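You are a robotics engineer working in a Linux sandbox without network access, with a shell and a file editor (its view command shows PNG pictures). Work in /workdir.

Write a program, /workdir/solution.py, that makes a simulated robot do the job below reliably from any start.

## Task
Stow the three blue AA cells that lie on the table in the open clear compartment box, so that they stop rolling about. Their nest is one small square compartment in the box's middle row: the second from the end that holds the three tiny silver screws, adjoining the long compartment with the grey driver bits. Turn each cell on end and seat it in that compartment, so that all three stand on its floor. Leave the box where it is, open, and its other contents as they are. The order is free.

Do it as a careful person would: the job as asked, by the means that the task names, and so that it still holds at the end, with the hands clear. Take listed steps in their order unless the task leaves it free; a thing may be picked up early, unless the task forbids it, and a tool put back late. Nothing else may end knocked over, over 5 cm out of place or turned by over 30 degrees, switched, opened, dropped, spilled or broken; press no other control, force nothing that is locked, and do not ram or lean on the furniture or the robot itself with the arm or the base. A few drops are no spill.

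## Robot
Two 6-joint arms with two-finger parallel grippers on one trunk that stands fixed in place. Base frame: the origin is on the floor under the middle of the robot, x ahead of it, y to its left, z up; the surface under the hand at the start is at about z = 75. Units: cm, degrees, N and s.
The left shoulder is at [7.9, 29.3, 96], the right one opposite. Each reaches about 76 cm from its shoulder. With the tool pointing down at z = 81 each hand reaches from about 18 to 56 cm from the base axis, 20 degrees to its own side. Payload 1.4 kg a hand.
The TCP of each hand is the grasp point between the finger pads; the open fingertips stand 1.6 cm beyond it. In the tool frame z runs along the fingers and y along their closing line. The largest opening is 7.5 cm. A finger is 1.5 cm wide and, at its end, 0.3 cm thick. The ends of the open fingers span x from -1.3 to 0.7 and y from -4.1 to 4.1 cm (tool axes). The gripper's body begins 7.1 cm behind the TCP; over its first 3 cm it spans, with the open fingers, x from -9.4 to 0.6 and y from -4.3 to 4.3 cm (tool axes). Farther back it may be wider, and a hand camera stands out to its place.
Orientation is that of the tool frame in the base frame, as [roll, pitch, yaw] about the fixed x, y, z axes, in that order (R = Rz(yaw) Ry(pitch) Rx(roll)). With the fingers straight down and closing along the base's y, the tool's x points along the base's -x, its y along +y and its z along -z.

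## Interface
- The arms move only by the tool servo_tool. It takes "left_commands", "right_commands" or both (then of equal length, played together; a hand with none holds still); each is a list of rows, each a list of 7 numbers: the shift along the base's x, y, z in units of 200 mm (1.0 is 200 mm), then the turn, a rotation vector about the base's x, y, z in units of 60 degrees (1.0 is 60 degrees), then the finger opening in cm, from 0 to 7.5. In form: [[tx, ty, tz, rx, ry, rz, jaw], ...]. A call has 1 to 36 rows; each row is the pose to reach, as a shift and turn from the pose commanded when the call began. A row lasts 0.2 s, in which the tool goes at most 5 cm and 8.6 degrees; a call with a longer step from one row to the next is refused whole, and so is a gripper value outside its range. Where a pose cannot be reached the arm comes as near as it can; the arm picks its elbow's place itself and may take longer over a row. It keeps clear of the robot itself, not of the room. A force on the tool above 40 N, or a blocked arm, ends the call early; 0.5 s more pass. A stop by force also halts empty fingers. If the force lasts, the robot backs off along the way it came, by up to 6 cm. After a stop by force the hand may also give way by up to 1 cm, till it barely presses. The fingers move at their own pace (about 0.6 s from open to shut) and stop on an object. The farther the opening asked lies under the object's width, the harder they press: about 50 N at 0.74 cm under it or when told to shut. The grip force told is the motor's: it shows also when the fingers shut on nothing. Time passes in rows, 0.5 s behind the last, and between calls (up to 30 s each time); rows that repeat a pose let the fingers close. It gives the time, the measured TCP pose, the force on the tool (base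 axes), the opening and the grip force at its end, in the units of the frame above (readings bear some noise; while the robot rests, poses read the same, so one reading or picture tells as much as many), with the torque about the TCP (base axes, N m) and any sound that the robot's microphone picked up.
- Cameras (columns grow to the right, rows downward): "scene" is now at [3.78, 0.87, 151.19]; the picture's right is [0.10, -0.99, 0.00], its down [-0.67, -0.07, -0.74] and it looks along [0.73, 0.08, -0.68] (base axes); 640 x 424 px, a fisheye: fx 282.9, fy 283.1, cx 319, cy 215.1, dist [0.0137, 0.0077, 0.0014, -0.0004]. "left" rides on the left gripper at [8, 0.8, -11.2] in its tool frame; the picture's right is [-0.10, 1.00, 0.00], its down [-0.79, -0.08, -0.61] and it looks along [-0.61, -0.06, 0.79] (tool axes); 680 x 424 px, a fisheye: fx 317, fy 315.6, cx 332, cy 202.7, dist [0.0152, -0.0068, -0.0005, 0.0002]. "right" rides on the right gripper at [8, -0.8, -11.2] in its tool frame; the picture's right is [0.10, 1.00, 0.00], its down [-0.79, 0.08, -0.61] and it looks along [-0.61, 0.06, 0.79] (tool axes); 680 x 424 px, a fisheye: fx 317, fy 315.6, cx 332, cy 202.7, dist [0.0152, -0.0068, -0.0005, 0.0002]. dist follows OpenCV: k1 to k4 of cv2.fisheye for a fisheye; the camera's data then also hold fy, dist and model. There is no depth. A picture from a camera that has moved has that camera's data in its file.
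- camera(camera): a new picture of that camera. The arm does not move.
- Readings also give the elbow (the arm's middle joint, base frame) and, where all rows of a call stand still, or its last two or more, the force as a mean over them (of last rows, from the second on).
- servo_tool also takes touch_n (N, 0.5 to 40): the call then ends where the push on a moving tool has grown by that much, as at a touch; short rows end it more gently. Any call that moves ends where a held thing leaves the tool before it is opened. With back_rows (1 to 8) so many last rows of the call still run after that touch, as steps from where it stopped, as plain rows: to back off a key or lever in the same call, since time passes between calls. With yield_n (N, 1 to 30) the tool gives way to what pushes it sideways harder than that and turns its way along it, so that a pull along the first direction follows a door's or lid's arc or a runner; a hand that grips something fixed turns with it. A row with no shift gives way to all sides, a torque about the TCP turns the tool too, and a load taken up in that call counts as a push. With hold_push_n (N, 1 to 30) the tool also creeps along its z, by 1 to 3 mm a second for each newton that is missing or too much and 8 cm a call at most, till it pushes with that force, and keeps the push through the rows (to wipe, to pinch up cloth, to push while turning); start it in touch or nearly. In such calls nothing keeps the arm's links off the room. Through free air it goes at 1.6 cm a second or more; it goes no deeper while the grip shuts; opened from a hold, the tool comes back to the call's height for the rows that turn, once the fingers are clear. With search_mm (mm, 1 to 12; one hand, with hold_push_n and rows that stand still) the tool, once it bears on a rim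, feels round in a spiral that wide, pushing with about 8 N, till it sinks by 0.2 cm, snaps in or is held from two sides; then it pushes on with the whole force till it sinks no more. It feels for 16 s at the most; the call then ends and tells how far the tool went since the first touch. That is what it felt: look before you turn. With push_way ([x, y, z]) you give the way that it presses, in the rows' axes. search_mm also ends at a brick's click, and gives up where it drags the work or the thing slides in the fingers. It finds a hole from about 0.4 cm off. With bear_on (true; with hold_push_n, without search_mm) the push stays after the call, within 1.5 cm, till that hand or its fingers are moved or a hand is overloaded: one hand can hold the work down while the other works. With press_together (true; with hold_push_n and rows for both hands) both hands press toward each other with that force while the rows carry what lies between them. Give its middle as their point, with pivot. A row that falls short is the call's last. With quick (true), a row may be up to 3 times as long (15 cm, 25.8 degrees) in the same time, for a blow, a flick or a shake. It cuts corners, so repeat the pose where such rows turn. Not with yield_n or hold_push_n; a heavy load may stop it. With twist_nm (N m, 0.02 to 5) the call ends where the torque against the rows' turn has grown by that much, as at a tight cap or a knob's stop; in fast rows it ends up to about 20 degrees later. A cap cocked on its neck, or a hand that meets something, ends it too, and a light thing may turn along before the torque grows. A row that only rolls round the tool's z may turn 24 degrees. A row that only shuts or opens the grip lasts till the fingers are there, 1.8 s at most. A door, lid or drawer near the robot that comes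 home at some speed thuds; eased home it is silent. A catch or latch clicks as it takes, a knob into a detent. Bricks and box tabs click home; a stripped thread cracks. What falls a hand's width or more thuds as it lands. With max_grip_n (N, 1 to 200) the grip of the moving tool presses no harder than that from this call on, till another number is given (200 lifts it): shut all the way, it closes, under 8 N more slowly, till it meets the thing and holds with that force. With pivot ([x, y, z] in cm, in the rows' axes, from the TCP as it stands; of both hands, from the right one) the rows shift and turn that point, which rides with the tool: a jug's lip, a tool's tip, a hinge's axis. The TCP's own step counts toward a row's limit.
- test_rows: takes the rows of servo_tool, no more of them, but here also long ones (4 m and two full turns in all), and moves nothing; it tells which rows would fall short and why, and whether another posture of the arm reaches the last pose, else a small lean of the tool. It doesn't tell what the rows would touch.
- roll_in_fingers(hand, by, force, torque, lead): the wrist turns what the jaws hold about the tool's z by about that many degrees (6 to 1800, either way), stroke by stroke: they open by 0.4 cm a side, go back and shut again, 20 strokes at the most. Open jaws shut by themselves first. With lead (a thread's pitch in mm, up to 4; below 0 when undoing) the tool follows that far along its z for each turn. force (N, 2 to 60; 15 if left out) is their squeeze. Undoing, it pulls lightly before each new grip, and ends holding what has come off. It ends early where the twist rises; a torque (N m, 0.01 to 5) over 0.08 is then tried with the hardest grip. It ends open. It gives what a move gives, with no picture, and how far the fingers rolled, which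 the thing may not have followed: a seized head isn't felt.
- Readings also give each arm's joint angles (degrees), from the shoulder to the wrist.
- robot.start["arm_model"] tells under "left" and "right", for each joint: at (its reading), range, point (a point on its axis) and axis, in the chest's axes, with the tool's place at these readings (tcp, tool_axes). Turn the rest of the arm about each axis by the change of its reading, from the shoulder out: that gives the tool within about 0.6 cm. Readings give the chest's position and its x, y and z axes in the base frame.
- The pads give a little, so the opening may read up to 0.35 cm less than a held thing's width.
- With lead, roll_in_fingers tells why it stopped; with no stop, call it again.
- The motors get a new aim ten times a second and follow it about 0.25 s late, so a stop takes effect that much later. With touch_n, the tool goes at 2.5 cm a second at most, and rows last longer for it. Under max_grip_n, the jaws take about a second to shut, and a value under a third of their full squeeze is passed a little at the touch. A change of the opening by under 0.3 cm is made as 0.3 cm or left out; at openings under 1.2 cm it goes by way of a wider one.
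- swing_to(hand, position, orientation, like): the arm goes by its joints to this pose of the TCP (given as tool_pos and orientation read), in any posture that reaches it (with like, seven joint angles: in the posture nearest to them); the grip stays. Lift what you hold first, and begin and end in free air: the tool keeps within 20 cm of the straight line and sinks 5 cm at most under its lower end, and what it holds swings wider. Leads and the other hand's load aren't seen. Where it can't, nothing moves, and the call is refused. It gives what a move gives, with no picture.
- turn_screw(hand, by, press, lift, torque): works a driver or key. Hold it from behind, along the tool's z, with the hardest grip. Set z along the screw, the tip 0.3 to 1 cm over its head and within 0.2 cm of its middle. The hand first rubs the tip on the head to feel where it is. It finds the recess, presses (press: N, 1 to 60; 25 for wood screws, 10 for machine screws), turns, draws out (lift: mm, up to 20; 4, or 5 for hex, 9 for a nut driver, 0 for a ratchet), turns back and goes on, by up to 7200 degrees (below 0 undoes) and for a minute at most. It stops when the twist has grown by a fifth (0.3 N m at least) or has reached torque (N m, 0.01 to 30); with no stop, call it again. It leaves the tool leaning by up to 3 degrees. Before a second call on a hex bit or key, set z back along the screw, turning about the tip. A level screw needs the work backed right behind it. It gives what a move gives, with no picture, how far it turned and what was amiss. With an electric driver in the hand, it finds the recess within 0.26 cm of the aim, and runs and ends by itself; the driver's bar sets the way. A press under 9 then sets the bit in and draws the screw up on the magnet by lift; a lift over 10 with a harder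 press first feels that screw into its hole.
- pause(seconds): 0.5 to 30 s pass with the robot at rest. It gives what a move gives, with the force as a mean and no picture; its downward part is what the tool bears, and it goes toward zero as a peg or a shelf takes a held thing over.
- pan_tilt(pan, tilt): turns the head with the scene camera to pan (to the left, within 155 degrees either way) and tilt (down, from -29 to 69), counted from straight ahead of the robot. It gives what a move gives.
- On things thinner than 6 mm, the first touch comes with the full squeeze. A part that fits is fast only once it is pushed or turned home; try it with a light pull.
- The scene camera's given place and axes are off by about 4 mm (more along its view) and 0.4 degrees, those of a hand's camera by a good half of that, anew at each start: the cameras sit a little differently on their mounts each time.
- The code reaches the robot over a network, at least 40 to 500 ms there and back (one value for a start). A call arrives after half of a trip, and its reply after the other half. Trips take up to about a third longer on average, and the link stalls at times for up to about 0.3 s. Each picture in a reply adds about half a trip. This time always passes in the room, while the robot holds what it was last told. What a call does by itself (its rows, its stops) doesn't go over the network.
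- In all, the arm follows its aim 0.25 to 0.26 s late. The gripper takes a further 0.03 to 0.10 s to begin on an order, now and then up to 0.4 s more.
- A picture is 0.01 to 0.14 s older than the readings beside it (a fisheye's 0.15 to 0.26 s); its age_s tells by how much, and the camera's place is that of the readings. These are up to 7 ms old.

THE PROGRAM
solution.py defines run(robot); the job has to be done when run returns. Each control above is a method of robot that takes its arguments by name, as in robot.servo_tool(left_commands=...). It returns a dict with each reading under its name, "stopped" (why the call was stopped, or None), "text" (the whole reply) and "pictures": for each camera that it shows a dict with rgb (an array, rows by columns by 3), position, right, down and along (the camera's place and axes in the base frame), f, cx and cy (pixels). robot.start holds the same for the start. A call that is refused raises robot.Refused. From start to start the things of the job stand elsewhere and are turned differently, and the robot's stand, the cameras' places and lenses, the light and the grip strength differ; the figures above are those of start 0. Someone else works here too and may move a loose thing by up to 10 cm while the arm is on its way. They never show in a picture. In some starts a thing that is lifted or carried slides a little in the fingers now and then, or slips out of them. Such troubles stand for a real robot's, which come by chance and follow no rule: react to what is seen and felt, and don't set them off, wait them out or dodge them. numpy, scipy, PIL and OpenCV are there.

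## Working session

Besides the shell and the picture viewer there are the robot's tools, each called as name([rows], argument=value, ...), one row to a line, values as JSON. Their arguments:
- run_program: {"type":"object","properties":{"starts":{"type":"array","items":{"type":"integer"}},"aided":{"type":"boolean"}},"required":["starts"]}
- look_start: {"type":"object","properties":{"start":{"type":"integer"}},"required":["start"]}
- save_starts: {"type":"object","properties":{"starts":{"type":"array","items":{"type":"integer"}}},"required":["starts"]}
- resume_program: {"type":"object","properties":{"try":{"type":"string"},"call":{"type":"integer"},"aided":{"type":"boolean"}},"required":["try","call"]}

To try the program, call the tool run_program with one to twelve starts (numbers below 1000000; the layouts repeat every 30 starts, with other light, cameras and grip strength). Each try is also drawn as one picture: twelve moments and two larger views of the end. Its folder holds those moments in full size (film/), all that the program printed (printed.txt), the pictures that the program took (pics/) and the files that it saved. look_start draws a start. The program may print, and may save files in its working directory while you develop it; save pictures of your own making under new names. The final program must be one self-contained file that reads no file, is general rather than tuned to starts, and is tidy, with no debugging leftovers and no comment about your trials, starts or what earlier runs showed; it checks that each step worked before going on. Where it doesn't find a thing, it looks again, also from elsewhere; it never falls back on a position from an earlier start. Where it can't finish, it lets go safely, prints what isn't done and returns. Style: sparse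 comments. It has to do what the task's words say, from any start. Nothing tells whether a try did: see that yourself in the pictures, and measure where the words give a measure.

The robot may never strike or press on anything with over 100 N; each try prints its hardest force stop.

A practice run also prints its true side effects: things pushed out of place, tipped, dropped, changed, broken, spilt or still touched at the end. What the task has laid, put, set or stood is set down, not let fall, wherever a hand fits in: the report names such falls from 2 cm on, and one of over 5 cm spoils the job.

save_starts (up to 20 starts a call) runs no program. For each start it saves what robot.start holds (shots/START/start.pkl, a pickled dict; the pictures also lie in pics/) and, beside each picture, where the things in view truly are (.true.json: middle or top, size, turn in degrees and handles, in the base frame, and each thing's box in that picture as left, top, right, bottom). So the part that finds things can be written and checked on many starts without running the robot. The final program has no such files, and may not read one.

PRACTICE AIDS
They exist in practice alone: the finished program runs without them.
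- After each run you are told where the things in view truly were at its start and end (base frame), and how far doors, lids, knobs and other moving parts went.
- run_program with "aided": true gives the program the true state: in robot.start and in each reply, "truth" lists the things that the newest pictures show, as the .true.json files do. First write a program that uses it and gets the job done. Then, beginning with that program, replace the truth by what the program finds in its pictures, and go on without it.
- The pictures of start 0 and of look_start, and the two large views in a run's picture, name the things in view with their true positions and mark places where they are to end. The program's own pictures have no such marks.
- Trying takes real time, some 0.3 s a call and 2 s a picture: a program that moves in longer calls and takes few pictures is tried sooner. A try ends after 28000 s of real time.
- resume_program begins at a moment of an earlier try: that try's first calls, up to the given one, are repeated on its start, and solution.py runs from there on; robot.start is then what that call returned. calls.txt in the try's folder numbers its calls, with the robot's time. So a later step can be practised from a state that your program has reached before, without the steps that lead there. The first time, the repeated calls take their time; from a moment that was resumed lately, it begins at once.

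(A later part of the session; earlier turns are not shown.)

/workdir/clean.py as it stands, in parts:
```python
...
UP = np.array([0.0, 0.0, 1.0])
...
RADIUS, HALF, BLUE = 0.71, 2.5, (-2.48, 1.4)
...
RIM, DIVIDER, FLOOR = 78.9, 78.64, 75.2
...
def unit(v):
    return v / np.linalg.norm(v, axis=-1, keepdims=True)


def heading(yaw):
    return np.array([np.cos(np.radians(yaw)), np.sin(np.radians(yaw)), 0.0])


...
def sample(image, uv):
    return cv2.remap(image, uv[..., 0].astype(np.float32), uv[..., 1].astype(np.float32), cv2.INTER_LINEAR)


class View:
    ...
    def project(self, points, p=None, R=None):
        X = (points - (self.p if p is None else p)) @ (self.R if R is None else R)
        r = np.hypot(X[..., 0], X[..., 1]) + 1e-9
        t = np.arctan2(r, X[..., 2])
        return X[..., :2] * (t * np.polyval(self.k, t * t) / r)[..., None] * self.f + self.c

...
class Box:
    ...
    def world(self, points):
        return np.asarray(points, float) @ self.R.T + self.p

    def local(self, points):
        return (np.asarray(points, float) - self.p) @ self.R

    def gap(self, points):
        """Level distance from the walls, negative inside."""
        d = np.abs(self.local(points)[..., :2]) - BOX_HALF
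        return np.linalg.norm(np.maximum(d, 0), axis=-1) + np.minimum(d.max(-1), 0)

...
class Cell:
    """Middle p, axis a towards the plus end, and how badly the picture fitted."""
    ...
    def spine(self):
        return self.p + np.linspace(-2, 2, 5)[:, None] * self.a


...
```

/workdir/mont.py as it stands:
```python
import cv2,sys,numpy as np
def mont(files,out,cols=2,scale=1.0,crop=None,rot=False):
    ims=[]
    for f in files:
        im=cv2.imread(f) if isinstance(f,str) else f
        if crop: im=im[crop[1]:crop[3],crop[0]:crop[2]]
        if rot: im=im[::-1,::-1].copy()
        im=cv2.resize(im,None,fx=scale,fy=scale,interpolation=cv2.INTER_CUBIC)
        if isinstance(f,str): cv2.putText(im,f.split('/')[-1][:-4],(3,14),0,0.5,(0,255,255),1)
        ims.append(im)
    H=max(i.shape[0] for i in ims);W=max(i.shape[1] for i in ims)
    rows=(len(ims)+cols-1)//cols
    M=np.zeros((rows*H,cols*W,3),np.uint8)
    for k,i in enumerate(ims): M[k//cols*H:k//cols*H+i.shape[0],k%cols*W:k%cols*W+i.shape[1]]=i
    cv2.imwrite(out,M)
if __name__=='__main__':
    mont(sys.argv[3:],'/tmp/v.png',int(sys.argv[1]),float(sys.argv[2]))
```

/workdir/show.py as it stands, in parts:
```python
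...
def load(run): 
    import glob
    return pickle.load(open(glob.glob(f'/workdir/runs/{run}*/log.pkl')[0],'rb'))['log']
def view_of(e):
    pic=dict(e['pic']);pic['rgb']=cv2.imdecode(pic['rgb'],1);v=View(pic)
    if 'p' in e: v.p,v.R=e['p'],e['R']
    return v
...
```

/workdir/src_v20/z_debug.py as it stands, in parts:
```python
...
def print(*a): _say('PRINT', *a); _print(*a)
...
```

View /tmp/v.png

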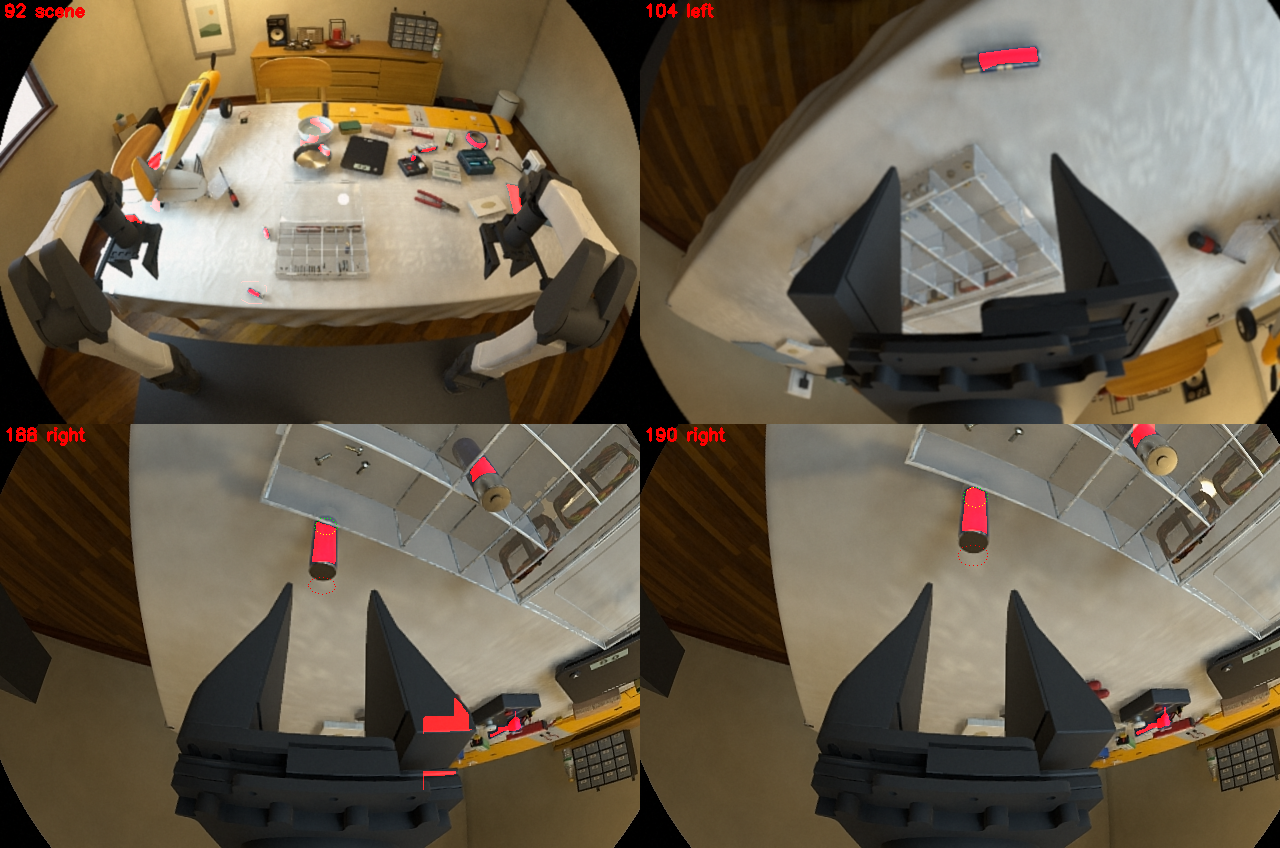

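```bash
cd /workdir && cat > aud.py <<'E'
# dataset of audit views
from show import *
import glob
def scenes(prefixes):
    for d in sorted(sum([glob.glob(f'/workdir/runs/{p}*') for p in prefixes],[])):
        try: A=[e for e in pickle.load(open(d+'/log.pkl','rb'))['log'] if 'audit' in e]
        except OSError: continue
        tags=[]
        for e in A:
            if e['audit'][0] not in tags: tags.append(e['audit'][0])
        for tag in tags:
            E=[e for e in A if e['audit'][0]==tag]
            b=Box(*E[0]['box']['p'][:2],E[0]['box']['yaw'])
            T={}
            tb=[t for e in E for t in e['truth'] or [] if 'box' in t['name']]
            if not tb: tb=[t for e in pickle.load(open(d+'/log.pkl','rb'))['log'] for t in e['truth'] or [] if 'box' in t['name']]
            fr=Box(*tb[0]['centre'][:2],tb[0]['yaw']-90)
            for e in E:
                for t in e['truth']:
                    if 'battery' in t['name']: T[tuple(t['centre'])]=b.world(fr.local(t['centre']))
            yield d.split('/')[-1]+' '+tag,E,b,list(T.values())
E
cat > t34.py <<'E'
from aud import *
import time
def marks(d):
    arc=np.array([heading(a) for a in (50,90,130)])
    flank=np.array([(s,0,0) for s in (1,-1) for _ in range(5)]); z=np.tile(np.linspace(-2.1,1.1,5),2)[:,None]*UP
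    at=np.vstack([RADIUS*flank+z,RADIUS*arc+BLUE[0]*UP,RADIUS*arc+BLUE[1]*UP])
    out=np.vstack([flank,np.tile(-1.6*UP,(3,1)),np.tile(1.6*UP,(3,1))])
    return at-d*out,at+d*out
def likeness(views,p,a,d,parts=False):
    total=0
    for view in views:
        side=unit(np.cross(a,view.p-p)); frame=np.stack([side,np.cross(side,a),a],1)
        inner,outer=(sample(view.ev,view.project(p[:,None]+m@frame)) for m in marks(d))
        c=np.clip((inner-outer)/[0.08,0.3],-0.5,1)
        f=np.stack([c[...,0].mean(1),c[:,:13,1].mean(1)],1)
        total=total+f
    total/=len(views)
    return total if parts else total@[0.6,0.4]
def find_stray(views,box,others):
    rng=np.random.default_rng(0)
    n=30000
    a=unit(rng.normal(size=(n,3)))
    p=box.world(rng.uniform([-8,-13,0],[7,13,0],(n,3)))
    p[:,2]=FLOOR+HALF*abs(a[:,2])+RADIUS*np.sqrt(1-a[:,2]**2)+rng.exponential(.5,n)
    for d,keep in ((.5,400),(.45,200),(.35,100),(.3,60),(.2,40),(.2,20),(.15,10),(.15,1)):
        v=likeness(views,p,a,d)
        for o in others:
            v[(np.linalg.norm(p[:,None,None]+np.linspace(-2,2,5)[:,None,None]*a[:,None,None]-o.spine(),axis=-1)<1.15).any((1,2))]=-1
        best=np.argsort(-v)[:keep]
        if keep==1: return Cell(p[best[0]],a[best[0]],v[best[0]])
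        step=rng.normal(size=(2,keep,40,3))*d;step[:,:,0]=0
        p,a=(p[best,None]+.6*step[0]).reshape(-1,3),unit(a[best,None]+.35*step[1]).reshape(-1,3)
if __name__=='__main__':
  for name,E,b,T in scenes(sys.argv[1:]):
    V=[view_of(e) for e in E[:3]]
    for v in V: v.ev=np.dstack([v.blue,-cv2.GaussianBlur(np.log(v.gray+20),(0,0),.7)]).astype(np.float32)
    F=[];t0=time.time();inb=[t for t in T if b.gap(t)<0];s=''
    for k in range(len(inb)+1):
        c=find_stray(V,b,F);F.append(c)
        e=min([c.p-t for t in T],key=np.linalg.norm) if T else np.ones(3)*9
        s+=' | %.2f %s l%.0f%s e%.2f'%(c.misfit,likeness(V,c.p[None],c.a[None],.15,True)[0].round(1),c.lean,'+' if c.a[2]>0 else '-',np.linalg.norm(e))
    print(name[9:],len(inb),s,'%.1fs'%((time.time()-t0)/len(F)))
E
python3 t34.py 021
```

```text
24 seat1 1  | 0.63 [0.5 0.8] l1+ e0.14 | 0.39 [0.3 0.5] l48+ e5.19 0.5s
24 drop2 1  | 0.61 [0.5 0.8] l2+ e0.14 | 0.40 [0.4 0.5] l48+ e5.26 0.5s
24 drop3 2  | 0.91 [0.9 1. ] l43- e0.85 | 0.72 [0.7 0.7] l29- e1.22 | 0.46 [0.5 0.4] l34- e1.87 0.4s
25 seat1 1  | 0.64 [0.5 0.8] l3- e1.23 | 0.38 [0.4 0.4] l45+ e5.36 0.4s
25 seat2 2  | 0.61 [0.6 0.7] l3+ e0.15 | 0.47 [0.4 0.6] l2+ e0.09 | 0.38 [0.3 0.4] l41+ e5.05 0.4s
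25 drop3 2  | 0.61 [0.6 0.7] l3+ e0.18 | 0.54 [0.4 0.7] l3- e1.12 | 0.57 [0.6 0.5] l59+ e3.33 0.4s
26 seat1 1  | 0.66 [0.5 0.9] l2- e1.23 | 0.41 [0.4 0.5] l46+ e5.36 0.4s
26 seat2 2  | 0.60 [0.5 0.7] l1+ e0.35 | 0.51 [0.4 0.7] l2+ e0.13 | 0.44 [0.4 0.5] l44+ e5.20 0.4s
26 drop3 3  | 0.66 [0.5 0.8] l2+ e0.29 | 0.60 [0.6 0.7] l2+ e0.19 | 0.53 [0.5 0.6] l28- e0.90 | 0.39 [0.3 0.5] l46+ e5.37 0.4s
27 drop1 0  | 0.38 [0.3 0.4] l48- e2.26 0.4s
27 drop2 1  | 0.86 [0.8 0.9] l44- e0.95 | 0.56 [0.6 0.5] l42+ e1.05 0.4s
27 drop3 2  | 0.82 [0.8 0.9] l47- e1.14 | 0.69 [0.6 0.8] l30- e1.25 | 0.52 [0.6 0.5] l46+ e1.13 0.4s
28 seat1 1  | 0.72 [0.6 0.8] l1- e1.21 | 0.33 [0.3 0.4] l69- e7.41 0.4s
28 drop2 2  | 0.90 [0.9 0.9] l40- e0.98 | 0.79 [0.8 0.8] l32- e0.28 | 0.49 [0.5 0.5] l35+ e1.40 0.4s
28 drop3 3  | 0.92 [0.9 0.9] l35- e0.98 | 0.80 [0.8 0.8] l30- e0.38 | 0.67 [0.7 0.7] l29- e1.11 | 0.50 [0.5 0.5] l33+ e1.48 0.4s
29 seat1 1  | 0.58 [0.5 0.7] l1+ e0.24 | 0.32 [0.3 0.3] l52+ e5.68 0.4s
29 drop2 1  | 0.62 [0.5 0.8] l3- e1.01 | 0.31 [0.4 0.2] l42+ e5.40 0.4s
29 drop3 2  | 0.76 [0.8 0.7] l27- e0.37 | 0.56 [0.5 0.7] l2- e1.03 | 0.35 [0.3 0.4] l6- e3.13 0.4s
```

```bash
cd /workdir && cat > t34.py <<'E'
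from aud import *
import time
def outline_marks(d):
    ring=np.array([heading(a) for a in range(15,360,30)])
    sides=np.array([heading(0),heading(180)])
    def pairs(at,out): return at-d*out,at+d*out
    rows=[(RADIUS*s+z*UP,s) for z in np.linspace(-2.1,1.1,5) for s in sides]
    rows+=[(RADIUS*s+z*UP,1.6*np.sign(z)*UP) for z in BLUE for s in ring[7:11]]
    rows+=[(RADIUS*s+z*UP,s) for z in (1.7,2.2) for s in sides]
    rows+=[(RADIUS*s,.7*s) for s in ring]
    at,out=np.array(rows).transpose(1,0,2)
    return at-d*out,at+d*out
def likeness(views,p,a,d,parts=False):
    total=0;marks=outline_marks(d)
    for view in views:
        side=unit(np.cross(view.p-p,a)); frame=np.stack([side,np.cross(a,side),a],1)
        # frame[1] must point away from camera for ring[7:11] (y<0) to be the front
        top=np.zeros((len(p),34,3));top[:,22:]=(2.42*np.sign(a[:,2:])*a)[:,None]
        frame[:,1]*=-np.sign((frame[:,1]*(view.p-p)).sum(1))[:,None]
        inner,outer=(sample(view.ev,view.project(p[:,None]+m@frame+top)) for m in marks)
        c=(inner-outer)/[0.08,0.3]
        edge=np.minimum(np.abs(c[:,18:]*[1,2]).max(-1),1);c=np.clip(c,-.5,1)
        f=np.stack([c[:,:18,0].mean(1),c[:,:14,1].mean(1),edge[:,:4].mean(1),edge[:,4:].mean(1),np.minimum(np.sort(inner[:,:18,0],1)[:,-3:].mean(1)/.18,1)],1)
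        total=total+f
    total/=len(views)
    return total if parts else total@[0.3,0.2,.1,.25,.15]
def foot(a): return HALF*abs(a[:,2])+RADIUS*np.sqrt(1-a[:,2]**2)
def find_stray(views,box,others):
    rng=np.random.default_rng(0)
    n=30000
    a=unit(rng.normal(size=(n,3))*[1,1,1.5])
    p=box.world(rng.uniform([-8,-13,0],[7,13,0],(n,3)))
    p[:,2]=FLOOR+foot(a)+rng.exponential(.5,n)
    for d,keep in ((.5,400),(.45,200),(.35,100),(.3,60),(.2,40),(.2,20),(.12,10),(.12,1)):
        p[:,2]=np.maximum(p[:,2],FLOOR-.1+foot(a))
        v=likeness(views,p,a,d)
        for o in others:
            v[(np.linalg.norm(p[:,None,None]+np.linspace(-2,2,5)[:,None,None]*a[:,None,None]-o.spine(),axis=-1)<1.15).any((1,2))]=-1
        best=np.argsort(-v)[:keep]
        if keep==1: return Cell(p[best[0]],a[best[0]],v[best[0]])
        p,a=p[best],a[best]
        p,a=np.r_[p,p+sum(BLUE)*a],np.r_[a,-a]
        step=rng.normal(size=(2,2*keep,25,3))*d;step[:,:,0]=0
        p,a=(p[:,None]+.6*step[0]).reshape(-1,3),unit(a[:,None]+.35*step[1]).reshape(-1,3)
if __name__=='__main__':
  for name,E,b,T in scenes(sys.argv[1:]):
    V=[view_of(e) for e in E[:3]]
    for v in V: v.ev=np.dstack([v.blue,-cv2.GaussianBlur(np.log(v.gray+20),(0,0),.7)]).astype(np.float32)
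    F=[];t0=time.time();inb=[t for t in T if b.gap(t)<0];s=''
    for k in range(len(inb)+1):
        c=find_stray(V,b,F);F.append(c)
        e=min([c.p-t for t in T],key=np.linalg.norm) if T else np.ones(3)*9
        s+=' | %.2f %s l%.0f%s e%.2f'%(c.misfit,''.join('%d'%x for x in np.clip(likeness(V,c.p[None],c.a[None],.12,True)[0]*10,0,9)),c.lean,'+' if c.a[2]>0 else '-',np.linalg.norm(e))
    print(name[9:],len(inb),s,'%.1fs'%((time.time()-t0)/len(F)))
E
python3 t34.py 021
```

```text
24 seat1 1  | 0.75 47999 l1+ e0.09 | 0.48 33475 l85- e5.88 1.4s
24 drop2 1  | 0.72 47979 l2+ e0.11 | 0.46 22475 l86- e5.90 1.3s
24 drop3 2  | 0.85 79879 l43+ e0.17 | 0.75 56997 l26+ e0.17 | 0.56 43758 l35+ e2.24 1.3s
25 seat1 1  | 0.71 47997 l0+ e0.12 | 0.39 23652 l39+ e5.10 1.3s
25 seat2 2  | 0.68 56868 l1+ e0.16 | 0.66 35997 l1+ e0.09 | 0.45 12767 l41- e1.65 1.3s
25 drop3 2  | 0.71 56978 l2+ e0.16 | 0.66 35997 l1+ e0.10 | 0.54 45656 l26- e3.74 1.3s
26 seat1 1  | 0.75 47989 l0+ e0.12 | 0.43 22971 l89+ e7.70 1.3s
26 seat2 2  | 0.71 46879 l2+ e0.11 | 0.69 36998 l0+ e0.14 | 0.42 24744 l33+ e4.87 1.3s
26 drop3 3  | 0.74 57987 l2+ e0.20 | 0.72 56889 l2+ e0.13 | 0.69 35999 l1+ e0.12 | 0.57 34569 l8- e2.02 1.3s
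27 drop1 0  | 0.46 32766 l33- e8.85 1.1s
27 drop2 1  | 0.76 87759 l45+ e0.23 | 0.57 34669 l35- e1.56 1.1s
27 drop3 2  | 0.75 77859 l45+ e0.21 | 0.72 56987 l31+ e0.13 | 0.55 43759 l42- e1.25 1.2s
28 seat1 1  | 0.69 56885 l1+ e0.08 | 0.41 24627 l52- e10.39 1.2s
28 drop2 2  | 0.80 77987 l28- e0.16 | 0.76 77769 l42+ e0.09 | 0.52 33759 l46+ e2.18 1.2s
28 drop3 3  | 0.80 76987 l26- e0.10 | 0.79 77869 l41+ e0.11 | 0.70 55995 l29+ e0.16 | 0.53 32859 l50+ e2.20 1.3s
29 seat1 1  | 0.74 46998 l1+ e0.12 | 0.41 13872 l59- e9.85 1.3s
29 drop2 1  | 0.73 47998 l1+ e0.11 | 0.42 12881 l75+ e7.46 1.3s
29 drop3 2  | 0.81 77997 l27- e0.07 | 0.71 45999 l2+ e0.14 | 0.47 30777 l73+ e4.17 1.4s
```

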